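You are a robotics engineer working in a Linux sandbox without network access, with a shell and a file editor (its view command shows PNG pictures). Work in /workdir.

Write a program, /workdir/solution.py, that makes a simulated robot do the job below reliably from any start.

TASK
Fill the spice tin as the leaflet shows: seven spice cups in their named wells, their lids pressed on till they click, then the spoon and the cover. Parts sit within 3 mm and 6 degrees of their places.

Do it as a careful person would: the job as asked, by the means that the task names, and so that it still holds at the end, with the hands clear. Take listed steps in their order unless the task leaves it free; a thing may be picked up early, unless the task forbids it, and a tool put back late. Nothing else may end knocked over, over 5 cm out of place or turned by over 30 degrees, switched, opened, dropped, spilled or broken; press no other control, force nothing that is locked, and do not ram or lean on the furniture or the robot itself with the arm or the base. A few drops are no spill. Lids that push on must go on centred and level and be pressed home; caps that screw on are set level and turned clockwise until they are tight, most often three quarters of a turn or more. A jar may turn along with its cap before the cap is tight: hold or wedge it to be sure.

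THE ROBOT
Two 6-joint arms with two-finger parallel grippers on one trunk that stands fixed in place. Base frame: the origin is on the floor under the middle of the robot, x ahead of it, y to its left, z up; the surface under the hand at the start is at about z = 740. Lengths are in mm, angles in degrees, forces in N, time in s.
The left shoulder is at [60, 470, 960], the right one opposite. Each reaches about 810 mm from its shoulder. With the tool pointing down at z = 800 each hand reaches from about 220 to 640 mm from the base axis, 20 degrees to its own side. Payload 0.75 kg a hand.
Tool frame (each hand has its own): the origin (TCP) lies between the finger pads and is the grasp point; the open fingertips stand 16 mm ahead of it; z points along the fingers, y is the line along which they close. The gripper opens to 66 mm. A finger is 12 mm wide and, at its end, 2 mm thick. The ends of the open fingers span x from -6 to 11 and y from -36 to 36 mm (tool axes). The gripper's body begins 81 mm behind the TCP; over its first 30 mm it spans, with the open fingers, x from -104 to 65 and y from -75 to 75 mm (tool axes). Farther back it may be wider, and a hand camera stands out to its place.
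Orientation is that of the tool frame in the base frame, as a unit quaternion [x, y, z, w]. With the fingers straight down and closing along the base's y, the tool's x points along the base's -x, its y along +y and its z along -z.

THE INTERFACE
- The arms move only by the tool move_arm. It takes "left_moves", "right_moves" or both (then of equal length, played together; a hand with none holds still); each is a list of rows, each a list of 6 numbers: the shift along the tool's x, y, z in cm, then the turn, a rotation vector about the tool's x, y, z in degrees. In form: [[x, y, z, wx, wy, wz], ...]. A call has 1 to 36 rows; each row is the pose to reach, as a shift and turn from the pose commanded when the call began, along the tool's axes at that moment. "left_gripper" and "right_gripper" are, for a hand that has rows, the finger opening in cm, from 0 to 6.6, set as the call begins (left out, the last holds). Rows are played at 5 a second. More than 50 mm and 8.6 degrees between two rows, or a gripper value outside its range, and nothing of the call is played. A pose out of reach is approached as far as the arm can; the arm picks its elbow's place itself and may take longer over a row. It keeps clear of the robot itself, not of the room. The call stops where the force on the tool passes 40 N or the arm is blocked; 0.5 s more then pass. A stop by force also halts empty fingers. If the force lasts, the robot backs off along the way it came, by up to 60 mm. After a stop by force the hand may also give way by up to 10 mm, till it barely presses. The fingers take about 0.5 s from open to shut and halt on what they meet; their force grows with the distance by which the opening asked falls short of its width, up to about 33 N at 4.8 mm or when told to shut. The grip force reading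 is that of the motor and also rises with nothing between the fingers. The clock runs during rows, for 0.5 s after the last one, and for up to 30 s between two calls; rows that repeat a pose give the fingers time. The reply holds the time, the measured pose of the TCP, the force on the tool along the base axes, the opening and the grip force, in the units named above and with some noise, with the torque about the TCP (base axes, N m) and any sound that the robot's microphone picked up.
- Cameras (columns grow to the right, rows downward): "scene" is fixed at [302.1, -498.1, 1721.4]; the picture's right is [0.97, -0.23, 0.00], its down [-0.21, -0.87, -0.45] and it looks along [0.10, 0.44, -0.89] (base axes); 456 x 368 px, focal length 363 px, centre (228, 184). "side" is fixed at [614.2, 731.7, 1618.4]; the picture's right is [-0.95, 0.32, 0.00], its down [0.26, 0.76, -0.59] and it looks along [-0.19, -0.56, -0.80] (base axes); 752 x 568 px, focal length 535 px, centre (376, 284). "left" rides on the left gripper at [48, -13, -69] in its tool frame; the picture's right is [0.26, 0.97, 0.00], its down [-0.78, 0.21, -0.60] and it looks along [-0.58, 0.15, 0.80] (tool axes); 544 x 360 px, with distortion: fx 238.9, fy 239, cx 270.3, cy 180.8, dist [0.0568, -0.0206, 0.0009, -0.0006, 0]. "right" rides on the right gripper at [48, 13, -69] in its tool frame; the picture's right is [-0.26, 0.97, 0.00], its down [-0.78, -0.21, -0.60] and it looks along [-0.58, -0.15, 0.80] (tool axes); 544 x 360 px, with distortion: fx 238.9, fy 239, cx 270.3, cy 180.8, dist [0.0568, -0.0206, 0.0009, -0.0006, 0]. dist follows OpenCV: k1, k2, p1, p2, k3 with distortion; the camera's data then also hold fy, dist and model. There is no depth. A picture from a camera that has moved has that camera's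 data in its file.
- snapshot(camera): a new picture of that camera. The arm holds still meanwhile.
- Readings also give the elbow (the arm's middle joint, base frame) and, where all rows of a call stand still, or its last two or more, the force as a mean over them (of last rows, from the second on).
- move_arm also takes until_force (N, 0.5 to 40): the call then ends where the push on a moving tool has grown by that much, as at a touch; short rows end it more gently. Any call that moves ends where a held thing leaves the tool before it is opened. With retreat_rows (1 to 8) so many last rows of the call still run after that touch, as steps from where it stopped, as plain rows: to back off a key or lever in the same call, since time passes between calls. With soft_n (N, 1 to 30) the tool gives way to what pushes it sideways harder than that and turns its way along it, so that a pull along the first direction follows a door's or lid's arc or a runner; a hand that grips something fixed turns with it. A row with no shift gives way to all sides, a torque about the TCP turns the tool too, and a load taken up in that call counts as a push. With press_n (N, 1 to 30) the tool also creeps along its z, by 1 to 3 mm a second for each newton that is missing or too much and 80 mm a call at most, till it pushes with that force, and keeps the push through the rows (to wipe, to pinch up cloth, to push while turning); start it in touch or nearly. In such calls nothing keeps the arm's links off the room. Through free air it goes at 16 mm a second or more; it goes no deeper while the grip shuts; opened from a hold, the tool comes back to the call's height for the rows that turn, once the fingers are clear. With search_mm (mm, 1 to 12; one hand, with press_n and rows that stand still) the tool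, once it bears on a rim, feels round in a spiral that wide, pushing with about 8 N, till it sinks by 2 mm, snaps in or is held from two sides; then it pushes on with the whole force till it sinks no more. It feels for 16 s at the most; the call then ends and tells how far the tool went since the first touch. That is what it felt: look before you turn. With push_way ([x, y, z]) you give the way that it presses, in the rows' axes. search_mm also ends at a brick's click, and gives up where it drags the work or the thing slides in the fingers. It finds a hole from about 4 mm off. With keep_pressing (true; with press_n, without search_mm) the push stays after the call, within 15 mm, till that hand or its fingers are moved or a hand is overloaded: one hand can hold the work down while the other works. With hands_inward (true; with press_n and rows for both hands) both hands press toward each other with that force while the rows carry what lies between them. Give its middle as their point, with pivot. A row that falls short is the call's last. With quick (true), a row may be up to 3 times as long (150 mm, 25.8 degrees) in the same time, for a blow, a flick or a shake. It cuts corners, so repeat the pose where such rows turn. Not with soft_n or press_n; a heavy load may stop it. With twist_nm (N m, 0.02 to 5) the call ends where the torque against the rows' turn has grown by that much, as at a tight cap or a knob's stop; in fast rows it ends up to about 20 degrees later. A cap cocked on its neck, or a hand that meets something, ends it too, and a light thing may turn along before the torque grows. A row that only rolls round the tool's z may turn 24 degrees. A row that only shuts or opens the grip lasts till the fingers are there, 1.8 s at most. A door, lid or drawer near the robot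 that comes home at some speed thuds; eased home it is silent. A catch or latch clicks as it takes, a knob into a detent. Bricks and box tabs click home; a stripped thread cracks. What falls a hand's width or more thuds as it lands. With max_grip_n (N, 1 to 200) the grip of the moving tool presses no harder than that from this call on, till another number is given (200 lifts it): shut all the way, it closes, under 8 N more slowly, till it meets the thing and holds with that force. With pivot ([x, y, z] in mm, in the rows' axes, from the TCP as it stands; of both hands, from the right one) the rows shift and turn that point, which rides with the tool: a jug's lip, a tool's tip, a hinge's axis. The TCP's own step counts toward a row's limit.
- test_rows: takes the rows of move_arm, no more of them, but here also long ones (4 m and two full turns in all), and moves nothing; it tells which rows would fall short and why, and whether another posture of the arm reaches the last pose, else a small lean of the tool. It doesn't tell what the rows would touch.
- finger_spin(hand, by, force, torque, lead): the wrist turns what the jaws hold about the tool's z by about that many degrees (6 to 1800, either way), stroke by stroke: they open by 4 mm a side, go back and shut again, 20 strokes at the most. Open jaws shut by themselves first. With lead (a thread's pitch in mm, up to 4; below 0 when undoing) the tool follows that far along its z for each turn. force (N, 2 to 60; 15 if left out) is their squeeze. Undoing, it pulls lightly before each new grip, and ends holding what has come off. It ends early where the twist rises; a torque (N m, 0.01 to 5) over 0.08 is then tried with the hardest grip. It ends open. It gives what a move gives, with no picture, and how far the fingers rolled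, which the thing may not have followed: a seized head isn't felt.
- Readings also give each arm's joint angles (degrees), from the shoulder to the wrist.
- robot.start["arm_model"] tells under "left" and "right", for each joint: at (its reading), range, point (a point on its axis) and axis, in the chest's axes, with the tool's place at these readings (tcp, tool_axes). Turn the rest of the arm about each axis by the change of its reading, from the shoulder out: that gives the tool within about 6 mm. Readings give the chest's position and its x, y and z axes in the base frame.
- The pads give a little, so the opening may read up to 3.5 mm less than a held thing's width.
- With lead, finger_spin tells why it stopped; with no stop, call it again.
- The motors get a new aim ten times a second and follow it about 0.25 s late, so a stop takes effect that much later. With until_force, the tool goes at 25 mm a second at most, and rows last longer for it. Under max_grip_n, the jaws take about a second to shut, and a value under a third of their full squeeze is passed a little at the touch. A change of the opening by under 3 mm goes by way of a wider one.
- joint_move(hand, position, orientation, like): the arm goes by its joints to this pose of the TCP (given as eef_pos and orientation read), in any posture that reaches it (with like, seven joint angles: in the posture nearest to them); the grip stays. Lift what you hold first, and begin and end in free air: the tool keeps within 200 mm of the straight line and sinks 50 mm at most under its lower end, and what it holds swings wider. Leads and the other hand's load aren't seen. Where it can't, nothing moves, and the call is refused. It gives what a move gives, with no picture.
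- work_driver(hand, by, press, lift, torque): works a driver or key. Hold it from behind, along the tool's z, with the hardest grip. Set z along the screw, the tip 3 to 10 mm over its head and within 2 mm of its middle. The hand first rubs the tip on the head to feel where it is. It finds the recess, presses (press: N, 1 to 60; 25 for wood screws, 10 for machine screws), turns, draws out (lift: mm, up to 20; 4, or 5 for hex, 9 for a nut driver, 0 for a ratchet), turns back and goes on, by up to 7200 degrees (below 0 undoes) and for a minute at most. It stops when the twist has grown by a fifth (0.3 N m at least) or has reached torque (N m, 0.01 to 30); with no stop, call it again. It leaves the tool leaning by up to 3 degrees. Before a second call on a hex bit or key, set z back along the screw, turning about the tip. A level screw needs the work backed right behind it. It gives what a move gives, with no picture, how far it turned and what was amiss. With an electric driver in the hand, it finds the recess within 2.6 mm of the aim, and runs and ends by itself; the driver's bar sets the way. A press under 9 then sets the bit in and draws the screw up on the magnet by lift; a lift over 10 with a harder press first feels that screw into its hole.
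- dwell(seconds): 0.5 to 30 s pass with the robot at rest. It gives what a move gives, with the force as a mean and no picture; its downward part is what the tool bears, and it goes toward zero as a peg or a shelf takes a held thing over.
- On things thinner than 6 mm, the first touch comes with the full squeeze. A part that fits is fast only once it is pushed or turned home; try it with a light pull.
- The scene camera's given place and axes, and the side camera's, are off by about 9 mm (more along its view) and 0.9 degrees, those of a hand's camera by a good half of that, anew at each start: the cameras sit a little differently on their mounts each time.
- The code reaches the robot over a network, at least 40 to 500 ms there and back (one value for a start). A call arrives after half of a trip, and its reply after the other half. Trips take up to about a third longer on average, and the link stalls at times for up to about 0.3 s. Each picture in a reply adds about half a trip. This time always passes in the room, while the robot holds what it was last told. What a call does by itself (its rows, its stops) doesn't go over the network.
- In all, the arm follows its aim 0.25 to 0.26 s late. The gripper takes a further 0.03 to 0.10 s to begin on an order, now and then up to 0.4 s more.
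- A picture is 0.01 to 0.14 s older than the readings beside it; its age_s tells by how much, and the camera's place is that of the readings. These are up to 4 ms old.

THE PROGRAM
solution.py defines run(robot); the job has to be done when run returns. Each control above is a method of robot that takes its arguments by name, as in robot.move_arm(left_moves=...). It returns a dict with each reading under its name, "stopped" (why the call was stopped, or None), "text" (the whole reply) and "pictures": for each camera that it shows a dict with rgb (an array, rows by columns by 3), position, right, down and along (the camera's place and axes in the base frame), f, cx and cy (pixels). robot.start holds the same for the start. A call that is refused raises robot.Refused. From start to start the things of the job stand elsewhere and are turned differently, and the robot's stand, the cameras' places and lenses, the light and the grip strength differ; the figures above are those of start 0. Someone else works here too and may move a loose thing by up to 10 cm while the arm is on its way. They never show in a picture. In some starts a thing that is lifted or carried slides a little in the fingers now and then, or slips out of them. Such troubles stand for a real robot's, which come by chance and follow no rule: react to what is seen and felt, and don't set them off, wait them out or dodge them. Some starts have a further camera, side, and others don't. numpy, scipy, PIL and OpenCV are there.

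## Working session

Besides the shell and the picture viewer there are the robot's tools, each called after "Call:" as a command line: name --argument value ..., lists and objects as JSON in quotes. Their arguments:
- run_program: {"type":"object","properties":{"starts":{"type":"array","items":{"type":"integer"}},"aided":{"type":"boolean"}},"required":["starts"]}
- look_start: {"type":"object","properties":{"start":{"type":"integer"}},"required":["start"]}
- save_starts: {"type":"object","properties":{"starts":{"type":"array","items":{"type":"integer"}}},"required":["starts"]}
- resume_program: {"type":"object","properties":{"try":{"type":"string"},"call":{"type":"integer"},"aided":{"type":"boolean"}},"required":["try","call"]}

Start 0 reads:
time: 0.0
left_eef_pos: [318.1, 156.0, 1063.2]
left_orientation: [0.002, 1.0, 0.009, -0.006]
left_contact_force: [-0.5, 0.5, 0.4]
left_wrist_torque: [-0.01, 0.03, 0.01]
left_gripper_width: 66.0
left_gripper_force: 0.2
left_joint angles: [50.6, 10.1, 0.0, 76.4, 0.0, 94.7, 50.3]
left_elbow: [130.9, 384.1, 1245.0]
right_eef_pos: [279.6, -69.4, 1058.6]
right_orientation: [-0.004, 1.0, -0.009, -0.006]
right_contact_force: [0.6, 0.9, -0.1]
right_wrist_torque: [-0.02, 0.0, -0.07]
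right_gripper_width: 66.0
right_gripper_force: 0.0
right_joint angles: [61.2, 21.2, 0.0, 61.1, 0.1, 98.9, 60.8]
right_elbow: [138.9, -326.1, 1217.7]
chest position: [0.0, -0.0, 960.1]
chest axes: [[1.0, 0.0, 0.0], [0.0, 1.0, 0.0], [0.0, 0.0, 1.0]]
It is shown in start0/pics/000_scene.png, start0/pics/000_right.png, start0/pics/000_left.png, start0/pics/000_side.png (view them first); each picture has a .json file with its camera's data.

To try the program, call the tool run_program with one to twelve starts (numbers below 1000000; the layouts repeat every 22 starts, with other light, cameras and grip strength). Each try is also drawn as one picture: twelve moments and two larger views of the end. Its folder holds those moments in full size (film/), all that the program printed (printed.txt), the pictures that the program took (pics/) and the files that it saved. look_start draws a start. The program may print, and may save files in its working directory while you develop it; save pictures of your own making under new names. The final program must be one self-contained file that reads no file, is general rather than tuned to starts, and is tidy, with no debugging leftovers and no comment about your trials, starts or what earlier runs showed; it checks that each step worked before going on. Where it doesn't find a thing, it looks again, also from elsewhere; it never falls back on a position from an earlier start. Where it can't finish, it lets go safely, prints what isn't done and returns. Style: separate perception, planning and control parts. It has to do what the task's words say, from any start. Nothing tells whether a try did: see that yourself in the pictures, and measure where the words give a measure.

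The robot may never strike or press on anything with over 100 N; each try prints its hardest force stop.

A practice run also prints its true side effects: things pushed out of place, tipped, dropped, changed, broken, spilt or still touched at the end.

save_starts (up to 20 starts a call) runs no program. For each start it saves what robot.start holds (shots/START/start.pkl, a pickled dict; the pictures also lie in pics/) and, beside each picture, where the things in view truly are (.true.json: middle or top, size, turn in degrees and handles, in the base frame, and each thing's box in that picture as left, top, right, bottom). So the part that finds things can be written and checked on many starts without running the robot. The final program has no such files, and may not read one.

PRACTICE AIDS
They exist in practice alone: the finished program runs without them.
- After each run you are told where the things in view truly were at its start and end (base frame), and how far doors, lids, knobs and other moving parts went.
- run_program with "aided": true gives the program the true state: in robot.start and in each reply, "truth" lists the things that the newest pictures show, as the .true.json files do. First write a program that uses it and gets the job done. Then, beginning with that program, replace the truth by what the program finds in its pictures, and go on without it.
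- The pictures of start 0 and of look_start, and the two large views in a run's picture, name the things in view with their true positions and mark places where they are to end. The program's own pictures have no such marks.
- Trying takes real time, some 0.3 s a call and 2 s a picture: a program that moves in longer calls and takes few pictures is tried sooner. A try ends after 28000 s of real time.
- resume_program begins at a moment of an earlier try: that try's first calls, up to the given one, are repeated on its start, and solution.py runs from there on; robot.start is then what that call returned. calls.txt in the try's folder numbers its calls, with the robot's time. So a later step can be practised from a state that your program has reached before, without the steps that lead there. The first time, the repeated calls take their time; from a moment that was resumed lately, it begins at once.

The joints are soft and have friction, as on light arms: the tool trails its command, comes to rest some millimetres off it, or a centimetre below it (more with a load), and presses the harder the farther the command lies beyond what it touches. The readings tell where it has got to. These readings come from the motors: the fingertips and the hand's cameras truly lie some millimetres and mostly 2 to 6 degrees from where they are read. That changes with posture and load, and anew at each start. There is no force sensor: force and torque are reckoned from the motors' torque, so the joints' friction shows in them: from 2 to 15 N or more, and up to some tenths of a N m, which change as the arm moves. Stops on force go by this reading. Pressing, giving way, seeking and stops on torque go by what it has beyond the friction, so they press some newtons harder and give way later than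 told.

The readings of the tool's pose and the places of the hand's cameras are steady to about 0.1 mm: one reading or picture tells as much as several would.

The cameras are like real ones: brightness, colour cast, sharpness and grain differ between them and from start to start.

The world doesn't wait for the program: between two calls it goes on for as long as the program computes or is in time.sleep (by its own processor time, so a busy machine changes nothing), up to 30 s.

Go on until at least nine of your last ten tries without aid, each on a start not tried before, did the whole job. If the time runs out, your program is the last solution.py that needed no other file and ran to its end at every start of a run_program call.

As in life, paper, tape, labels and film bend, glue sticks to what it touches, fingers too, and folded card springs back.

```bash
cd /workdir; ls -laR . | head -50; for f in start0/pics/*.json; do echo $f; cat $f; echo; done; nproc; free -g; python3 -V; pip list 2>/dev/null
```

```text
.:
total 16
drwxr-xr-x  4 agent agent 4096 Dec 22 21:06 .
drwxr-xr-x 22 root  root  4096 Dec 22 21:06 ..
drwxr-xr-x  2 agent agent 4096 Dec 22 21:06 pics
drwxr-xr-x  3 agent agent 4096 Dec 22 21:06 start0

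./pics:
total 8
drwxr-xr-x 2 agent agent 4096 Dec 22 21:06 .
drwxr-xr-x 4 agent agent 4096 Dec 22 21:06 ..

./start0:
total 12
drwxr-xr-x 3 agent agent 4096 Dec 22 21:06 .
drwxr-xr-x 4 agent agent 4096 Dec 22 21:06 ..
drwxr-xr-x 2 agent agent 4096 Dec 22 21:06 pics

./start0/pics:
total 1532
drwxr-xr-x 2 agent agent   4096 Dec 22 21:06 .
drwxr-xr-x 3 agent agent   4096 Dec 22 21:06 ..
-rw-r--r-- 1 agent agent    274 Jan  1  1970 000_left.json
-rw-r--r-- 1 agent agent 287219 Jan  1  1970 000_left.png
-rw-r--r-- 1 agent agent    277 Jan  1  1970 000_right.json
-rw-r--r-- 1 agent agent 264328 Jan  1  1970 000_right.png
-rw-r--r-- 1 agent agent    196 Jan  1  1970 000_scene.json
-rw-r--r-- 1 agent agent 277687 Jan  1  1970 000_scene.png
-rw-r--r-- 1 agent agent    195 Jan  1  1970 000_side.json
-rw-r--r-- 1 agent agent 705480 Jan  1  1970 000_side.png
start0/pics/000_left.json
{"position": [271.2, 142.5, 1132.9], "right": [-0.2518, 0.9676, 0.0194], "down": [0.784, 0.1921, 0.5903], "along": [0.5674, 0.1638, -0.8069], "f": 238.9, "cx": 270.3, "cy": 180.8, "fy": 239.0, "dist": [0.0568, -0.0206, 0.0009, -0.0006, 0], "model": "radial", "age_s": 0.031}
start0/pics/000_right.json
{"position": [233.4, -56.0, 1128.4], "right": [0.2494, 0.9682, -0.0208], "down": [0.7843, -0.1894, 0.5908], "along": [0.5681, -0.1637, -0.8066], "f": 238.9, "cx": 270.3, "cy": 180.8, "fy": 239.0, "dist": [0.0568, -0.0206, 0.0009, -0.0006, 0], "model": "radial", "age_s": 0.055}
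start0/pics/000_scene.json
{"position": [302.1, -498.1, 1721.4], "right": [0.9733, -0.2295, 0.0], "down": [-0.2051, -0.8696, -0.4492], "along": [0.1031, 0.4372, -0.8935], "f": 362.6, "cx": 228.0, "cy": 184.0, "age_s": 0.09}
start0/pics/000_side.json
{"position": [614.2, 731.7, 1618.4], "right": [-0.9474, 0.3201, 0.0], "down": [0.2574, 0.7617, -0.5946], "along": [-0.1903, -0.5633, -0.804], "f": 535.0, "cx": 376.0, "cy": 284.0, "age_s": 0.088}
2
               total        used        free      shared  buff/cache   available
Mem:               3           0           3           0           0           3
Swap:              0           0           0
Python 3.13.15
```

View /workdir/start0/pics/000_scene.png

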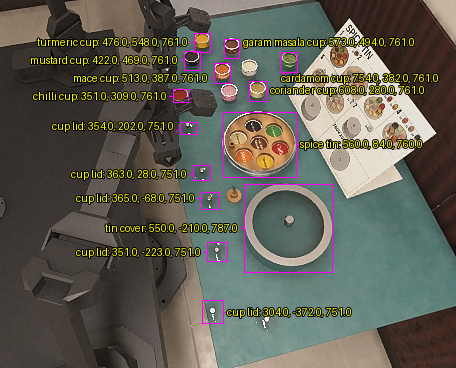

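View /workdir/start0/pics/000_right.png

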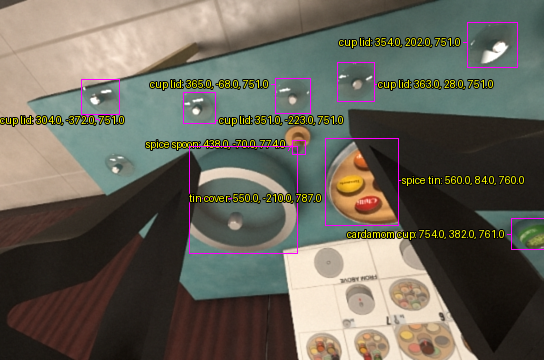

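View /workdir/start0/pics/000_left.png

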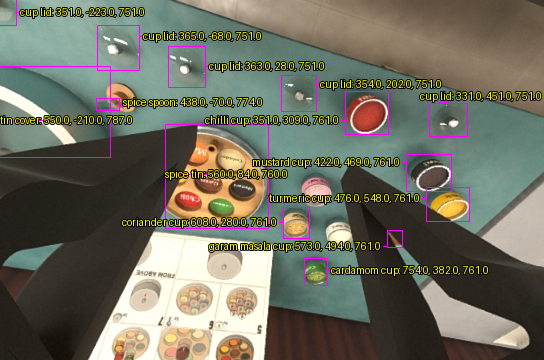

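View /workdir/start0/pics/000_side.png

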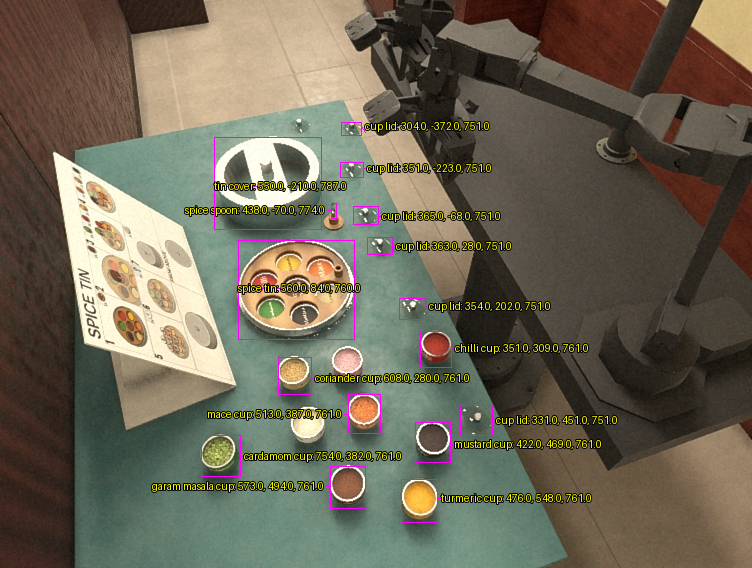

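Call:
save_starts --starts '[0,1,2,3,4,5,6,7,8,9,10,11,12,13,14,15,16,17,18,19]'

```text
shots/0: start.pkl, pics/000_scene.true.json, pics/000_right.true.json, pics/000_left.true.json, pics/000_side.true.json
shots/1: start.pkl, pics/000_scene.true.json, pics/000_right.true.json, pics/000_left.true.json, pics/000_side.true.json
shots/2: start.pkl, pics/000_scene.true.json, pics/000_right.true.json, pics/000_left.true.json, pics/000_side.true.json
shots/3: start.pkl, pics/000_scene.true.json, pics/000_right.true.json, pics/000_left.true.json, pics/000_side.true.json
shots/4: start.pkl, pics/000_scene.true.json, pics/000_right.true.json, pics/000_left.true.json, pics/000_side.true.json
shots/5: start.pkl, pics/000_scene.true.json, pics/000_right.true.json, pics/000_left.true.json, pics/000_side.true.json
shots/6: start.pkl, pics/000_scene.true.json, pics/000_right.true.json, pics/000_left.true.json, pics/000_side.true.json
shots/7: start.pkl, pics/000_scene.true.json, pics/000_right.true.json, pics/000_left.true.json, pics/000_side.true.json
shots/8: start.pkl, pics/000_scene.true.json, pics/000_right.true.json, pics/000_left.true.json, pics/000_side.true.json
shots/9: start.pkl, pics/000_scene.true.json, pics/000_right.true.json, pics/000_left.true.json, pics/000_side.true.json
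shots/10: start.pkl, pics/000_scene.true.json, pics/000_right.true.json, pics/000_left.true.json, pics/000_side.true.json
shots/11: start.pkl, pics/000_scene.true.json, pics/000_right.true.json, pics/000_left.true.json, pics/000_side.true.json
shots/12: start.pkl, pics/000_scene.true.json, pics/000_right.true.json, pics/000_left.true.json, pics/000_side.true.json
shots/13: start.pkl, pics/000_scene.true.json, pics/000_right.true.json, pics/000_left.true.json, pics/000_side.true.json
shots/14: start.pkl, pics/000_scene.true.json, pics/000_right.true.json, pics/000_left.true.json, pics/000_side.true.json
shots/15: start.pkl, pics/000_scene.true.json, pics/000_right.true.json, pics/000_left.true.json, pics/000_side.true.json
shots/16: start.pkl, pics/000_scene.true.json, pics/000_right.true.json, pics/000_left.true.json, pics/000_side.true.json
shots/17: start.pkl, pics/000_scene.true.json, pics/000_right.true.json, pics/000_left.true.json, pics/000_side.true.json
shots/18: start.pkl, pics/000_scene.true.json, pics/000_right.true.json, pics/000_left.true.json, pics/000_side.true.json
shots/19: start.pkl, pics/000_scene.true.json, pics/000_right.true.json, pics/000_left.true.json, pics/000_side.true.json
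```

Call:
save_starts --starts '[20,21,22,23,24,25,26,27,28,29,30,31,32,33,34,35,36,37,38,39]'

```text
shots/20: start.pkl, pics/000_scene.true.json, pics/000_right.true.json, pics/000_left.true.json, pics/000_side.true.json
shots/21: start.pkl, pics/000_scene.true.json, pics/000_right.true.json, pics/000_left.true.json, pics/000_side.true.json
shots/22: start.pkl, pics/000_scene.true.json, pics/000_right.true.json, pics/000_left.true.json, pics/000_side.true.json
shots/23: start.pkl, pics/000_scene.true.json, pics/000_right.true.json, pics/000_left.true.json, pics/000_side.true.json
shots/24: start.pkl, pics/000_scene.true.json, pics/000_right.true.json, pics/000_left.true.json, pics/000_side.true.json
shots/25: start.pkl, pics/000_scene.true.json, pics/000_right.true.json, pics/000_left.true.json, pics/000_side.true.json
shots/26: start.pkl, pics/000_scene.true.json, pics/000_right.true.json, pics/000_left.true.json, pics/000_side.true.json
shots/27: start.pkl, pics/000_scene.true.json, pics/000_right.true.json, pics/000_left.true.json, pics/000_side.true.json
shots/28: start.pkl, pics/000_scene.true.json, pics/000_right.true.json, pics/000_left.true.json, pics/000_side.true.json
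shots/29: start.pkl, pics/000_scene.true.json, pics/000_right.true.json, pics/000_left.true.json, pics/000_side.true.json
shots/30: start.pkl, pics/000_scene.true.json, pics/000_right.true.json, pics/000_left.true.json, pics/000_side.true.json
shots/31: start.pkl, pics/000_scene.true.json, pics/000_right.true.json, pics/000_left.true.json, pics/000_side.true.json
shots/32: start.pkl, pics/000_scene.true.json, pics/000_right.true.json, pics/000_left.true.json, pics/000_side.true.json
shots/33: start.pkl, pics/000_scene.true.json, pics/000_right.true.json, pics/000_left.true.json, pics/000_side.true.json
shots/34: start.pkl, pics/000_scene.true.json, pics/000_right.true.json, pics/000_left.true.json, pics/000_side.true.json
shots/35: start.pkl, pics/000_scene.true.json, pics/000_right.true.json, pics/000_left.true.json, pics/000_side.true.json
shots/36: start.pkl, pics/000_scene.true.json, pics/000_right.true.json, pics/000_left.true.json, pics/000_side.true.json
shots/37: start.pkl, pics/000_scene.true.json, pics/000_right.true.json, pics/000_left.true.json, pics/000_side.true.json
shots/38: start.pkl, pics/000_scene.true.json, pics/000_right.true.json, pics/000_left.true.json, pics/000_side.true.json
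shots/39: start.pkl, pics/000_scene.true.json, pics/000_right.true.json, pics/000_left.true.json, pics/000_side.true.json
```

```bash
cd /workdir; ls -R shots/0; cat shots/0/pics/000_side.true.json; echo; python3 -c "
import pickle,numpy as np
d=pickle.load(open('shots/0/start.pkl','rb'))
for k,v in d.items():
    if k=='pictures':
        for c,p in v.items(): print(c,{a:(b.shape if hasattr(b,'shape') else b) for a,b in p.items()})
    else: print(k,v)
import cv2,scipy;print(cv2.__version__,scipy.__version__,np.__version__)
"; python3 -c "help('modules')" 2>/dev/null | tail -80; which gcc g++ cc tesseract; fc-list | head
```

```text
shots/0:
pics
start.pkl

shots/0/pics:
000_left.json
000_left.png
000_left.true.json
000_right.json
000_right.png
000_right.true.json
000_scene.json
000_scene.png
000_scene.true.json
000_side.json
000_side.png
000_side.true.json
{"time_s": 0.0, "things": [{"name": "spice tin", "centre": [560.0, 84.0, 760.0], "size": [232.0, 232.0, 40.0], "yaw": -90.0, "tilt": 0, "foot_top_z": [740.0, 780.0], "box": [238, 240, 354, 339]}, {"name": "garam masala cup", "centre": [573.0, 494.0, 761.0], "size": [53.0, 53.0, 42.0], "yaw": 113.0, "tilt": 0, "foot_top_z": [740.0, 782.0], "box": [330, 466, 365, 508]}, {"name": "turmeric cup", "centre": [476.0, 548.0, 761.0], "size": [53.0, 53.0, 42.0], "yaw": -6.0, "tilt": 0, "foot_top_z": [740.0, 782.0], "box": [401, 479, 437, 522]}, {"name": "chilli cup", "centre": [351.0, 309.0, 761.0], "size": [53.0, 53.0, 42.0], "yaw": 8.0, "tilt": 0, "foot_top_z": [740.0, 782.0], "box": [420, 331, 451, 367]}, {"name": "cardamom cup", "centre": [754.0, 382.0, 761.0], "size": [53.0, 53.0, 42.0], "yaw": -99.0, "tilt": 0, "foot_top_z": [740.0, 782.0], "box": [201, 435, 240, 476]}, {"name": "mustard cup", "centre": [422.0, 469.0,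 761.0], "size": [53.0, 53.0, 42.0], "yaw": -3.0, "tilt": 0, "foot_top_z": [740.0, 782.0], "box": [415, 422, 450, 462]}, {"name": "coriander cup", "centre": [608.0, 280.0, 761.0], "size": [53.0, 53.0, 42.0], "yaw": -20.0, "tilt": 0, "foot_top_z": [740.0, 782.0], "box": [278, 357, 311, 394]}, {"name": "mace cup", "centre": [513.0, 387.0, 761.0], "size": [53.0, 53.0, 42.0], "yaw": 93.0, "tilt": 0, "foot_top_z": [740.0, 782.0], "box": [348, 394, 380, 433]}, {"name": "spice spoon", "centre": [438.0, -70.0, 774.0], "size": [22.0, 9.0, 56.0], "yaw": -90.0, "tilt": 0, "foot_top_z": [746.0, 802.0], "box": [331, 203, 336, 218]}, {"name": "tin cover", "centre": [550.0, -210.0, 787.0], "size": [232.0, 232.0, 94.0], "yaw": -90.0, "tilt": 0, "foot_top_z": [740.0, 834.0], "box": [214, 137, 321, 229]}, {"name": "cup lid", "centre": [354.0, 202.0, 751.0], "size": [54.0, 54.0, 23.0], "yaw": 163.0, "tilt": 0, "foot_top_z": [740.0, 763.0], "box": [399, 298, 425, 319]}, {"name": "cup lid", "centre": [331.0, 451.0, 751.0], "size": [54.0, 54.0, 23.0], "yaw": -104.0, "tilt": 0, "foot_top_z": [740.0, 763.0], "box": [460, 405, 492, 435]}, {"name": "cup lid", "centre": [363.0, 28.0, 751.0], "size": [54.0, 54.0, 23.0], "yaw": -63.0, "tilt": 0, "foot_top_z": [740.0, 763.0], "box": [367, 237, 392, 254]}, {"name": "cup lid", "centre": [365.0, -68.0, 751.0], "size": [54.0, 54.0, 23.0], "yaw": -81.0, "tilt": 0, "foot_top_z": [740.0, 763.0], "box": [353, 206, 378, 224]}, {"name": "cup lid", "centre": [351.0, -223.0, 751.0], "size": [54.0, 54.0, 23.0], "yaw": -105.0, "tilt": 0, "foot_top_z": [740.0, 763.0], "box": [340, 162, 363, 177]}, {"name": "cup lid", "centre": [304.0, -372.0, 751.0], "size": [54.0, 54.0, 23.0], "yaw": 114.0, "tilt": 0, "foot_top_z": [740.0, 763.0], "box": [341, 122, 361, 135]}]}
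stopped None
text time: 0.0
left_eef_pos: [318.1, 156.0, 1063.2]
left_orientation: [0.002, 1.0, 0.009, -0.006]
left_contact_force: [-0.5, 0.5, 0.4]
left_wrist_torque: [-0.01, 0.03, 0.01]
left_gripper_width: 66.0
left_gripper_force: 0.2
left_joint angles: [50.6, 10.1, 0.0, 76.4, 0.0, 94.7, 50.3]
left_elbow: [130.9, 384.1, 1245.0]
right_eef_pos: [279.6, -69.4, 1058.6]
right_orientation: [-0.004, 1.0, -0.009, -0.006]
right_contact_force: [0.6, 0.9, -0.1]
right_wrist_torque: [-0.02, 0.0, -0.07]
right_gripper_width: 66.0
right_gripper_force: 0.0
right_joint angles: [61.2, 21.2, 0.0, 61.1, 0.1, 98.9, 60.8]
right_elbow: [138.9, -326.1, 1217.7]
chest position: [0.0, -0.0, 960.1]
chest axes: [[1.0, 0.0, 0.0], [0.0, 1.0, 0.0], [0.0, 0.0, 1.0]]
time 0.0
left_eef_pos [318.1, 156.0, 1063.2]
left_orientation [0.002, 1.0, 0.009, -0.006]
left_contact_force [-0.5, 0.5, 0.4]
left_wrist_torque [-0.01, 0.03, 0.01]
left_gripper_width 66.0
left_gripper_force 0.2
left_joint angles [50.6, 10.1, 0.0, 76.4, 0.0, 94.7, 50.3]
left_elbow [130.9, 384.1, 1245.0]
right_eef_pos [279.6, -69.4, 1058.6]
right_orientation [-0.004, 1.0, -0.009, -0.006]
right_contact_force [0.6, 0.9, -0.1]
right_wrist_torque [-0.02, 0.0, -0.07]
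right_gripper_width 66.0
right_gripper_force 0.0
right_joint angles [61.2, 21.2, 0.0, 61.1, 0.1, 98.9, 60.8]
right_elbow [138.9, -326.1, 1217.7]
chest position [0.0, -0.0, 960.1]
chest axes [[1.0, 0.0, 0.0], [0.0, 1.0, 0.0], [0.0, 0.0, 1.0]]
scene {'position': (3,), 'right': (3,), 'down': (3,), 'along': (3,), 'f': 362.6, 'cx': 228.0, 'cy': 184.0, 'age_s': 0.09, 'rgb': (368, 456, 3)}
right {'position': (3,), 'right': (3,), 'down': (3,), 'along': (3,), 'f': 238.9, 'cx': 270.3, 'cy': 180.8, 'fy': 239.0, 'dist': (5,), 'model': 'radial', 'age_s': 0.055, 'rgb': (360, 544, 3)}
left {'position': (3,), 'right': (3,), 'down': (3,), 'along': (3,), 'f': 238.9, 'cx': 270.3, 'cy': 180.8, 'fy': 239.0, 'dist': (5,), 'model': 'radial', 'age_s': 0.031, 'rgb': (360, 544, 3)}
side {'position': (3,), 'right': (3,), 'down': (3,), 'along': (3,), 'f': 535.0, 'cx': 376.0, 'cy': 284.0, 'age_s': 0.088, 'rgb': (568, 752, 3)}
arm_model {'left': {'at': [50.61, 10.14, 0.0, 76.43, -0.05, 94.66, 50.34], 'range': [[-175.0, 175.0], [-104.0, 70.0], [0.0, 0.0], [2.0, 178.0], [-175.0, 175.0], [-105.0, 126.0], [-175.0, 175.0]], 'point': [[60.0, 470.0, -48.0], [60.0, 470.0, 0.0], [60.0, 470.0, 0.0], [130.7, 383.9, 284.8], [257.4, 229.6, 296.8], [320.7, 152.4, 302.8], [319.4, 154.2, 198.1]], 'axis': [[0.0, 0.0, -1.0], [0.7729, 0.6345, 0.0], [0.0, 0.0, 0.0], [0.7729, 0.6345, 0.0], [-0.6334, 0.7715, -0.0599], [0.7729, 0.6346, 0.0008], [0.013, -0.017, 0.9998]], 'slides': [False, False, False, False, False, False, False], 'tcp': [318.2, 155.8, 103.1], 'tool_axes': [[-0.9999, 0.0038, 0.0122], [0.004, 0.9998, 0.017], [-0.0122, 0.017, -0.9998]]}, 'right': {'at': [61.21, 21.18, 0.0, 61.15, 0.14, 98.94, 60.78], 'range': [[-175.0, 175.0], [-104.0, 70.0], [0.0, 0.0], [2.0, 178.0], [-175.0, 175.0], [-105.0, 126.0], [-175.0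, 175.0]], 'point': [[60.0, -470.0, -48.1], [60.0, -470.0, 0.0], [60.0, -470.0, 0.0], [138.9, -326.4, 258.2], [234.4, -152.6, 284.9], [282.1, -65.8, 298.3], [280.8, -67.7, 193.6]], 'axis': [[0.0, 0.0, 1.0], [-0.8764, 0.4816, 0.0], [0.0, 0.0, 0.0], [-0.8764, 0.4816, 0.0], [0.4773, 0.8686, 0.1335], [-0.8766, 0.4813, 0.0024], [-0.0127, -0.0181, -0.9998]], 'slides': [False, False, False, False, False, False, False], 'tcp': [279.6, -69.4, 98.6], 'tool_axes': [[-0.9999, -0.0071, 0.0121], [-0.0073, 0.9998, -0.0181], [-0.0119, -0.0181, -0.9998]]}}
4.12.0 1.16.1 2.3.5
__future__          _string             fileinput           resource
__hello__           _strptime           fnmatch             rlcompleter
__phello__          _struct             fractions           robot_link
_abc                _suggestions        fsspec              runpy
_aix_support        _symtable           ftplib              sched
_android_support    _sysconfig          functools           scipy
_apple_support      _sysconfigdata__linux_x86_64-linux-gnu gc                  secrets
_ast                _testbuffer         genericpath         select
_asyncio            _testcapi           getopt              selectors
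_bisect             _testclinic         getpass             shelve
_blake2             _testclinic_limited gettext             shlex
_bz2                _testexternalinspection glfw                shutil
_codecs             _testimportmultiple glob                signal
_codecs_cn          _testinternalcapi   graphlib            site
_codecs_hk          _testlimitedcapi    grp                 smtplib
_codecs_iso2022     _testmultiphase     gzip                socket
_codecs_jp          _testsinglephase    hashlib             socketserver
_codecs_kr          _thread             heapq               sqlite3
_codecs_tw          _threading_local    hmac                sre_compile
_collections        _tokenize           html                sre_constants
_collections_abc    _tracemalloc        http                sre_parse
_colorize           _typing             idlelib             ssl
_compat_pickle      _uuid               imaplib             stat
_compression        _warnings           importlib           statistics
_contextvars        _weakref            importlib_resources string
_csv                _weakrefset         inspect             stringprep
_ctypes             _xxtestfuzz         io                  struct
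_ctypes_test        _zoneinfo           ipaddress           subprocess
_curses             abc                 itertools           symtable
_curses_panel       absl                json                sys
_datetime           antigravity         keyword             sysconfig
_dbm                argparse            linecache           syslog
_decimal            array               locale              tabnanny
_elementtree        ast                 logging             tarfile
_functools          asyncio             lzma                tempfile
_gdbm               atexit              mailbox             termios
_hashlib            base64              marshal             test
_heapq              bdb                 math                textwrap
_imp                binascii            mimetypes           this
_interpchannels     bisect              mmap                threading
_interpqueues       builtins            modulefinder        time
_interpreters       bz2                 mujoco              timeit
_io                 cProfile            multiprocessing     tkinter
_ios_support        calendar            netrc               token
_json               cmath               ntpath              tokenize
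_locale             cmd                 nturl2path          tomllib
_lsprof             code                numbers             trace
_lzma               codecs              numpy               traceback
_markupbase         codeop              opcode              tracemalloc
_md5                collections         operator            tty
_multibytecodec     colorsys            optparse            turtle
_multiprocessing    compileall          os                  turtledemo
_opcode             concurrent          pathlib             types
_opcode_metadata    configparser        pdb                 typing
_operator           contextlib          pickle              typing_extensions
_osx_support        contextvars         pickletools         unicodedata
_pickle             copy                pkgutil             unittest
_posixshmem         copyreg             platform            urllib
_posixsubprocess    csv                 plistlib            uuid
_py_abc             ctypes              poplib              venv
_pydatetime         curses              posix               warnings
_pydecimal          cv2                 posixpath           wave
_pyio               dataclasses         pprint              weakref
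_pylong             datetime            profile             webbrowser
_pyrepl             dbm                 pstats              wsgiref
_queue              decimal             pty                 xml
_random             difflib             pwd                 xmlrpc
_sha1               dis                 py_compile          xxlimited
_sha2               doctest             pyclbr              xxlimited_35
_sha3               email               pydoc               xxsubtype
_signal             encodings           pydoc_data          zipapp
_sitebuiltins       ensurepip           pyexpat             zipfile
_socket             enum                queue               zipimport
_sqlite3            errno               quopri              zipp
_sre                etils               random              zlib
_ssl                faulthandler        re                  zoneinfo

Enter any module name to get more help.  Or, type "modules spam" to search
for modules whose name or summary contain the string "spam".
which: no gcc in (/usr/local/sbin:/usr/local/bin:/usr/sbin:/usr/bin:/sbin:/bin)
which: no g++ in (/usr/local/sbin:/usr/local/bin:/usr/sbin:/usr/bin:/sbin:/bin)
which: no cc in (/usr/local/sbin:/usr/local/bin:/usr/sbin:/usr/bin:/sbin:/bin)
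which: no tesseract in (/usr/local/sbin:/usr/local/bin:/usr/sbin:/usr/bin:/sbin:/bin)
bash: fc-list: command not found
```

```bash
cd /workdir; mkdir -p dev tmp; cat > dev/common.py <<'E'
import pickle,json,glob,os,numpy as np,cv2
from PIL import Image
def start(n): return pickle.load(open(f'/workdir/shots/{n}/start.pkl','rb'))
def truth(n):
    out=[]
    for f in glob.glob(f'/workdir/shots/{n}/pics/*.true.json'):
        for t in json.load(open(f))['things']:
            if not any(t['name']==o['name'] and t.get('centre')==o.get('centre') for o in out): out.append(t)
    return out
def save(name,im,s=1):
    im=np.clip(im,0,255).astype(np.uint8)
    if s!=1: im=cv2.resize(im,None,fx=s,fy=s,interpolation=cv2.INTER_CUBIC if s>1 else cv2.INTER_AREA)
    Image.fromarray(im).save('/workdir/tmp/'+name+'.png')
def grid(ims,c):
    h=max(i.shape[0] for i in ims);w=max(i.shape[1] for i in ims)
    r=(len(ims)+c-1)//c
    o=np.zeros((r*h,c*w,3),np.uint8)
    for k,i in enumerate(ims):
        if i.ndim==2: i=np.dstack([i]*3)
        o[k//c*h:k//c*h+i.shape[0],k%c*w:k%c*w+i.shape[1]]=np.clip(i,0,255)
    return o
E
cd dev; python3 -c "
from common import *
for n in range(40):
    s=start(n);T=truth(n)
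    print(n,list(s['pictures']),[p['rgb'].shape[:2] for p in s['pictures'].values()],s['pictures']['scene']['position'],s['pictures']['scene']['f'],s['pictures']['left']['f'],s['chest position'])
    if n<23:
      for t in sorted(T,key=lambda t:t['name']): print('   ',t['name'],t['centre'],t['size'],t['yaw'], {k:v for k,v in t.items() if k not in ('name','centre','size','yaw','tilt','foot_top_z','box')} or '') if n<4 or 'cup' not in t['name'] else None
save('a',grid([start(n)['pictures']['scene']['rgb'] for n in range(12)],4))
save('b',start(0)['pictures']['side']['rgb'][100:568,30:520],3)
"
```

```text
0 ['scene', 'right', 'left', 'side'] [(368, 456), (360, 544), (360, 544), (568, 752)] [ 302.1 -498.1 1721.4] 362.6 238.9 [0.0, -0.0, 960.1]
    cardamom cup [754.0, 382.0, 761.0] [53.0, 53.0, 42.0] -99.0 
    chilli cup [351.0, 309.0, 761.0] [53.0, 53.0, 42.0] 8.0 
    coriander cup [608.0, 280.0, 761.0] [53.0, 53.0, 42.0] -20.0 
    cup lid [354.0, 202.0, 751.0] [54.0, 54.0, 23.0] 163.0 
    cup lid [331.0, 451.0, 751.0] [54.0, 54.0, 23.0] -104.0 
    cup lid [363.0, 28.0, 751.0] [54.0, 54.0, 23.0] -63.0 
    cup lid [365.0, -68.0, 751.0] [54.0, 54.0, 23.0] -81.0 
    cup lid [351.0, -223.0, 751.0] [54.0, 54.0, 23.0] -105.0 
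    cup lid [304.0, -372.0, 751.0] [54.0, 54.0, 23.0] 114.0 
    garam masala cup [573.0, 494.0, 761.0] [53.0, 53.0, 42.0] 113.0 
    mace cup [513.0, 387.0, 761.0] [53.0, 53.0, 42.0] 93.0 
    mustard cup [422.0, 469.0, 761.0] [53.0, 53.0, 42.0] -3.0 
    spice spoon [438.0, -70.0, 774.0] [22.0, 9.0, 56.0] -90.0 
    spice tin [560.0, 84.0, 760.0] [232.0, 232.0, 40.0] -90.0 
    tin cover [550.0, -210.0, 787.0] [232.0, 232.0, 94.0] -90.0 
    turmeric cup [476.0, 548.0, 761.0] [53.0, 53.0, 42.0] -6.0 
1 ['scene', 'right', 'left', 'side'] [(368, 456), (360, 544), (360, 544), (568, 752)] [ 578.7  692.5 1644.2] 337.1 238.9 [0.1, -0.1, 959.9]
    cardamom cup [525.0, 531.0, 761.0] [53.0, 53.0, 42.0] -149.0 
    chilli cup [365.0, 173.0, 761.0] [53.0, 53.0, 42.0] -69.0 
    coriander cup [417.0, 259.0, 761.0] [53.0, 53.0, 42.0] 108.0 
    cup lid [336.0, 346.0, 751.0] [54.0, 54.0, 23.0] -112.0 
    cup lid [360.0, 44.0, 751.0] [54.0, 54.0, 23.0] -13.0 
    cup lid [353.0, -57.0, 751.0] [54.0, 54.0, 23.0] -41.0 
    cup lid [438.0, -231.0, 751.0] [54.0, 54.0, 23.0] -169.0 
    cup lid [481.0, -411.0, 751.0] [54.0, 54.0, 23.0] 117.0 
    cup lid [358.0, -290.0, 751.0] [54.0, 54.0, 23.0] 2.0 
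    garam masala cup [373.0, 478.0, 761.0] [53.0, 53.0, 42.0] -61.0 
    mace cup [464.0, 441.0, 761.0] [53.0, 53.0, 42.0] -119.0 
    mustard cup [464.0, 345.0, 761.0] [53.0, 53.0, 42.0] 127.0 
    spice spoon [437.0, -117.0, 774.0] [22.0, 9.0, 56.0] -95.0 
    spice tin [557.0, 55.0, 760.0] [232.0, 232.0, 40.0] -97.0 
    tin cover [603.0, -228.0, 787.0] [232.0, 232.0, 94.0] -90.0 
    turmeric cup [670.0, 425.0, 761.0] [53.0, 53.0, 42.0] -24.0 
2 ['scene', 'right', 'left', 'side'] [(368, 456), (360, 544), (360, 544), (568, 752)] [  -3.8 -714.9 1962. ] 505.5 238.9 [-0.0, -0.1, 960.1]
    cardamom cup [479.0, 487.0, 761.0] [53.0, 53.0, 42.0] -72.0 
    chilli cup [343.0, 265.0, 761.0] [53.0, 53.0, 42.0] -7.0 
    coriander cup [702.0, 353.0, 761.0] [53.0, 53.0, 42.0] -172.0 
    cup lid [296.0, 118.0, 751.0] [54.0, 54.0, 23.0] -175.0 
    cup lid [314.0, 41.0, 751.0] [54.0, 54.0, 23.0] 179.0 
    cup lid [383.0, 154.0, 751.0] [54.0, 54.0, 23.0] 162.0 
    cup lid [341.0, -42.0, 751.0] [54.0, 54.0, 23.0] -51.0 
    cup lid [370.0, -269.0, 751.0] [54.0, 54.0, 23.0] -80.0 
    cup lid [373.0, -356.0, 751.0] [54.0, 54.0, 23.0] -110.0 
    garam masala cup [751.0, 461.0, 761.0] [53.0, 53.0, 42.0] 133.0 
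    mace cup [302.0, 380.0, 761.0] [53.0, 53.0, 42.0] 145.0 
    mustard cup [392.0, 523.0, 761.0] [53.0, 53.0, 42.0] 80.0 
    spice spoon [399.0, -149.0, 774.0] [22.0, 9.0, 56.0] -84.0 
    spice tin [556.0, 8.0, 760.0] [232.0, 232.0, 40.0] 91.0 
    tin cover [583.0, -338.0, 787.0] [232.0, 232.0, 94.0] -3.0 
    turmeric cup [412.0, 377.0, 761.0] [53.0, 53.0, 42.0] 20.0 
3 ['scene', 'right', 'left', 'side'] [(368, 456), (360, 544), (360, 544), (568, 752)] [-252.6 -633.2 1989.5] 505.5 238.9 [-0.2, -0.1, 960.1]
    cardamom cup [239.0, 384.0, 761.0] [53.0, 53.0, 42.0] 103.0 
    chilli cup [285.0, 265.0, 761.0] [53.0, 53.0, 42.0] 150.0 
    coriander cup [517.0, 402.0, 761.0] [53.0, 53.0, 42.0] -82.0 
    cup lid [249.0, 141.0, 751.0] [54.0, 54.0, 23.0] -30.0 
    cup lid [251.0, 49.0, 751.0] [54.0, 54.0, 23.0] -68.0 
    cup lid [242.0, -51.0, 751.0] [54.0, 54.0, 23.0] -86.0 
    cup lid [263.0, -146.0, 751.0] [54.0, 54.0, 23.0] -88.0 
    cup lid [259.0, -268.0, 751.0] [54.0, 54.0, 23.0] 157.0 
    cup lid [246.0, -423.0, 751.0] [54.0, 54.0, 23.0] 5.0 
    garam masala cup [411.0, 367.0, 761.0] [53.0, 53.0, 42.0] 149.0 
    mace cup [403.0, 501.0, 761.0] [53.0, 53.0, 42.0] 156.0 
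    mustard cup [323.0, 394.0, 761.0] [53.0, 53.0, 42.0] 22.0 
    spice spoon [335.0, -152.0, 774.0] [22.0, 9.0, 56.0] -90.0 
    spice tin [432.0, 56.0, 760.0] [232.0, 232.0, 40.0] -96.0 
    tin cover [485.0, -269.0, 787.0] [232.0, 232.0, 94.0] -93.0 
    turmeric cup [525.0, 517.0, 761.0] [53.0, 53.0, 42.0] -149.0 
4 ['scene', 'right', 'left', 'side'] [(368, 456), (360, 544), (360, 544), (568, 752)] [  96.  -511.  1701.5] 415.5 238.9 [0.0, 0.1, 960.2]
    spice spoon [404.0, -106.0, 774.0] [22.0, 9.0, 56.0] -99.0 
    spice tin [517.0, 71.0, 760.0] [232.0, 232.0, 40.0] -93.0 
    tin cover [500.0, -260.0, 787.0] [232.0, 232.0, 94.0] -90.0 
5 ['scene', 'right', 'left', 'side'] [(368, 456), (360, 544), (360, 544), (568, 752)] [  21.1 -517.4 1675.5] 404.8 238.9 [0.1, -0.2, 960.0]
    spice spoon [433.0, -193.0, 774.0] [22.0, 9.0, 56.0] -92.0 
    spice tin [571.0, 12.0, 760.0] [232.0, 232.0, 40.0] -178.0 
    tin cover [604.0, -309.0, 787.0] [232.0, 232.0, 94.0] -88.0 
6 ['scene', 'right', 'left', 'side'] [(368, 456), (360, 544), (360, 544), (568, 752)] [-670.1 1653.1 2237. ] 505.5 238.9 [-0.0, -0.1, 960.0]
    spice spoon [347.0, -65.0, 774.0] [22.0, 9.0, 56.0] -73.0 
    spice tin [470.0, 150.0, 760.0] [232.0, 232.0, 40.0] -93.0 
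    tin cover [548.0, -240.0, 787.0] [232.0, 232.0, 94.0] 90.0 
7 ['scene', 'right', 'left', 'side'] [(368, 456), (360, 544), (360, 544), (568, 752)] [ 603.1 -752.9 1504.6] 356.9 238.9 [0.1, 0.2, 960.1]
    spice spoon [360.0, -118.0, 774.0] [22.0, 9.0, 56.0] -85.0 
    spice tin [438.0, 40.0, 760.0] [232.0, 232.0, 40.0] -90.0 
    tin cover [450.0, -260.0, 787.0] [232.0, 232.0, 94.0] -90.0 
8 ['scene', 'right', 'left', 'side'] [(368, 456), (360, 544), (360, 544), (568, 752)] [  164.2 -1138.1  1599.3] 505.5 238.9 [-0.1, -0.2, 960.0]
    spice spoon [438.0, -79.0, 774.0] [22.0, 9.0, 56.0] -74.0 
    spice tin [579.0, 106.0, 760.0] [232.0, 232.0, 40.0] -92.0 
    tin cover [571.0, -323.0, 787.0] [232.0, 232.0, 94.0] -68.0 
9 ['scene', 'right', 'left', 'side'] [(368, 456), (360, 544), (360, 544), (568, 752)] [ 413.7 -513.5 1692.3] 367.2 238.9 [0.0, 0.2, 960.0]
    spice spoon [488.0, -20.0, 774.0] [22.0, 9.0, 56.0] -90.0 
    spice tin [608.0, 149.0, 760.0] [232.0, 232.0, 40.0] -87.0 
    tin cover [623.0, -181.0, 787.0] [232.0, 232.0, 94.0] -83.0 
10 ['scene', 'right', 'left', 'side'] [(368, 456), (360, 544), (360, 544), (568, 752)] [-518.5 1759.8 2013.1] 505.5 238.9 [0.1, 0.1, 960.1]
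    spice spoon [405.0, -203.0, 774.0] [22.0, 9.0, 56.0] -97.0 
    spice tin [500.0, -36.0, 760.0] [232.0, 232.0, 40.0] 177.0 
    tin cover [526.0, -427.0, 787.0] [232.0, 232.0, 94.0] 17.0 
11 ['scene', 'right', 'left', 'side'] [(368, 456), (360, 544), (360, 544), (568, 752)] [ 777.7 -460.6 1663.8] 323.9 238.9 [0.0, -0.1, 959.9]
    spice spoon [460.0, -15.0, 774.0] [22.0, 9.0, 56.0] -112.0 
    spice tin [480.0, 159.0, 760.0] [232.0, 232.0, 40.0] 91.0 
    tin cover [511.0, -187.0, 787.0] [232.0, 232.0, 94.0] 95.0 
12 ['scene', 'right', 'left', 'side'] [(368, 456), (360, 544), (360, 544), (568, 752)] [ 100. -490. 1661.] 370.6 238.9 [-0.1, 0.2, 960.1]
    spice spoon [389.0, -86.0, 774.0] [22.0, 9.0, 56.0] -86.0 
    spice tin [501.0, 100.0, 760.0] [232.0, 232.0, 40.0] -87.0 
    tin cover [547.0, -192.0, 787.0] [232.0, 232.0, 94.0] 178.0 
13 ['scene', 'right', 'left', 'side'] [(368, 456), (360, 544), (360, 544), (568, 752)] [-194.3 -523.  2014.3] 505.5 238.9 [-0.0, -0.1, 960.1]
    spice spoon [353.0, -72.0, 774.0] [22.0, 9.0, 56.0] -92.0 
    spice tin [468.0, 90.0, 760.0] [232.0, 232.0, 40.0] -88.0 
    tin cover [472.0, -241.0, 787.0] [232.0, 232.0, 94.0] -83.0 
14 ['scene', 'right', 'left', 'side'] [(368, 456), (360, 544), (360, 544), (568, 752)] [ -144.9 -1182.6  2173.8] 505.5 238.9 [-0.1, -0.2, 959.7]
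    spice spoon [427.0, -192.0, 774.0] [22.0, 9.0, 56.0] -86.0 
    spice tin [543.0, 9.0, 760.0] [232.0, 232.0, 40.0] -87.0 
    tin cover [585.0, -317.0, 787.0] [232.0, 232.0, 94.0] -90.0 
15 ['scene', 'right', 'left', 'side'] [(368, 456), (360, 544), (360, 544), (568, 752)] [ 188.   784.7 1513.2] 338.9 238.9 [0.0, -0.1, 960.1]
    spice spoon [384.0, -171.0, 774.0] [22.0, 9.0, 56.0] -95.0 
    spice tin [513.0, -5.0, 760.0] [232.0, 232.0, 40.0] -95.0 
    tin cover [598.0, -423.0, 787.0] [232.0, 232.0, 94.0] -79.0 
16 ['scene', 'right', 'left', 'side'] [(368, 456), (360, 544), (360, 544), (568, 752)] [ 731.1 -962.  1814.6] 447.6 238.9 [0.1, -0.1, 960.1]
    spice spoon [432.0, -155.0, 774.0] [22.0, 9.0, 56.0] -80.0 
    spice tin [504.0, 7.0, 760.0] [232.0, 232.0, 40.0] -87.0 
    tin cover [500.0, -310.0, 787.0] [232.0, 232.0, 94.0] -90.0 
17 ['scene', 'right', 'left', 'side'] [(368, 456), (360, 544), (360, 544), (568, 752)] [ 274.3 -783.2 1455.1] 382.3 238.9 [0.0, -0.2, 959.9]
    spice spoon [446.0, -63.0, 774.0] [22.0, 9.0, 56.0] -116.0 
    spice tin [487.0, 106.0, 760.0] [232.0, 232.0, 40.0] -93.0 
    tin cover [554.0, -249.0, 787.0] [232.0, 232.0, 94.0] -91.0 
18 ['scene', 'right', 'left', 'side'] [(368, 456), (360, 544), (360, 544), (568, 752)] [ -58.5 1053.2 2189. ] 505.5 238.9 [0.0, 0.1, 959.9]
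    spice spoon [419.0, -116.0, 774.0] [22.0, 9.0, 56.0] -85.0 
    spice tin [577.0, 47.0, 760.0] [232.0, 232.0, 40.0] -94.0 
    tin cover [538.0, -280.0, 787.0] [232.0, 232.0, 94.0] -97.0 
19 ['scene', 'right', 'left', 'side'] [(368, 456), (360, 544), (360, 544), (568, 752)] [ 133.5  813.  1388.8] 431.9 238.9 [0.2, 0.0, 960.1]
    spice spoon [338.0, -170.0, 774.0] [22.0, 9.0, 56.0] -90.0 
    spice tin [470.0, -9.0, 760.0] [232.0, 232.0, 40.0] -87.0 
    tin cover [480.0, -322.0, 787.0] [232.0, 232.0, 94.0] -95.0 
20 ['scene', 'right', 'left', 'side'] [(368, 456), (360, 544), (360, 544), (568, 752)] [ 665.7 -765.8 1451.5] 389.3 238.9 [0.1, 0.1, 960.2]
    spice spoon [374.0, -206.0, 774.0] [22.0, 9.0, 56.0] -108.0 
    spice tin [486.0, -2.0, 760.0] [232.0, 232.0, 40.0] -86.0 
    tin cover [533.0, -277.0, 787.0] [232.0, 232.0, 94.0] -92.0 
21 ['scene', 'right', 'left', 'side'] [(368, 456), (360, 544), (360, 544), (568, 752)] [-116.4 -460.8 1667.9] 421.2 238.9 [-0.1, 0.1, 959.9]
    spice spoon [399.0, -54.0, 774.0] [22.0, 9.0, 56.0] -99.0 
    spice tin [440.0, 103.0, 760.0] [232.0, 232.0, 40.0] -90.0 
    tin cover [491.0, -238.0, 787.0] [232.0, 232.0, 94.0] -91.0 
22 ['scene', 'right', 'left', 'side'] [(368, 456), (360, 544), (360, 544), (568, 752)] [   14.7 -1141.5  2097.9] 505.5 238.9 [-0.2, 0.1, 960.0]
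    spice spoon [438.0, -70.0, 774.0] [22.0, 9.0, 56.0] -90.0 
    spice tin [560.0, 84.0, 760.0] [232.0, 232.0, 40.0] -90.0 
    tin cover [550.0, -210.0, 787.0] [232.0, 232.0, 94.0] -90.0 
23 ['scene', 'right', 'left', 'side'] [(368, 456), (360, 544), (360, 544), (568, 752)] [-627.6  948.2 1956.6] 505.5 238.9 [-0.0, 0.0, 959.9]
24 ['scene', 'right', 'left', 'side'] [(368, 456), (360, 544), (360, 544), (568, 752)] [ 122.5  741.8 1557.8] 345.2 238.9 [0.0, 0.1, 960.0]
25 ['scene', 'right', 'left', 'side'] [(368, 456), (360, 544), (360, 544), (568, 752)] [-295.3 -620.7 1973.3] 505.5 238.9 [-0.1, 0.0, 960.0]
26 ['scene', 'right', 'left', 'side'] [(368, 456), (360, 544), (360, 544), (568, 752)] [  59.8  856.7 1392.5] 402.5 238.9 [0.0, 0.1, 960.0]
27 ['scene', 'right', 'left', 'side'] [(368, 456), (360, 544), (360, 544), (568, 752)] [ 802.7 -509.8 1702. ] 369.6 238.9 [-0.0, -0.2, 960.0]
28 ['scene', 'right', 'left', 'side'] [(368, 456), (360, 544), (360, 544), (568, 752)] [-521.7 1053.1 2142. ] 505.5 238.9 [-0.0, 0.0, 959.9]
29 ['scene', 'right', 'left', 'side'] [(368, 456), (360, 544), (360, 544), (568, 752)] [ 482.6  807.3 1496.2] 356.4 238.9 [-0.1, 0.1, 960.1]
30 ['scene', 'right', 'left', 'side'] [(368, 456), (360, 544), (360, 544), (568, 752)] [  -52.6 -1127.7  2194.3] 505.5 238.9 [-0.1, 0.1, 960.1]
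31 ['scene', 'right', 'left', 'side'] [(368, 456), (360, 544), (360, 544), (568, 752)] [ 391.  -543.2 1663.3] 368.8 238.9 [-0.0, 0.0, 960.0]
32 ['scene', 'right', 'left', 'side'] [(368, 456), (360, 544), (360, 544), (568, 752)] [ 708.4  752.6 1522.2] 384.4 238.9 [-0.1, 0.1, 960.1]
33 ['scene', 'right', 'left', 'side'] [(368, 456), (360, 544), (360, 544), (568, 752)] [ 751.6 -615.4 1534.2] 337.8 238.9 [0.1, -0.1, 959.8]
34 ['scene', 'right', 'left', 'side'] [(368, 456), (360, 544), (360, 544), (568, 752)] [ 676.3 -558.6 1591. ] 340.9 238.9 [0.0, -0.1, 960.0]
35 ['scene', 'right', 'left', 'side'] [(368, 456), (360, 544), (360, 544), (568, 752)] [-507.5 -910.2 2098.8] 505.5 238.9 [-0.0, 0.0, 960.1]
36 ['scene', 'right', 'left', 'side'] [(368, 456), (360, 544), (360, 544), (568, 752)] [-362.9  861.  1657.5] 505.5 238.9 [-0.1, 0.1, 960.1]
37 ['scene', 'right', 'left', 'side'] [(368, 456), (360, 544), (360, 544), (568, 752)] [ 130.   716.5 1566.6] 337.6 238.9 [-0.1, -0.1, 960.0]
38 ['scene', 'right', 'left', 'side'] [(368, 456), (360, 544), (360, 544), (568, 752)] [ 159.8  577.4 1716. ] 331.0 238.9 [-0.0, 0.0, 959.9]
39 ['scene', 'right', 'left', 'side'] [(368, 456), (360, 544), (360, 544), (568, 752)] [ 124.6  892.8 1445.1] 342.8 238.9 [0.1, 0.1, 960.0]
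```

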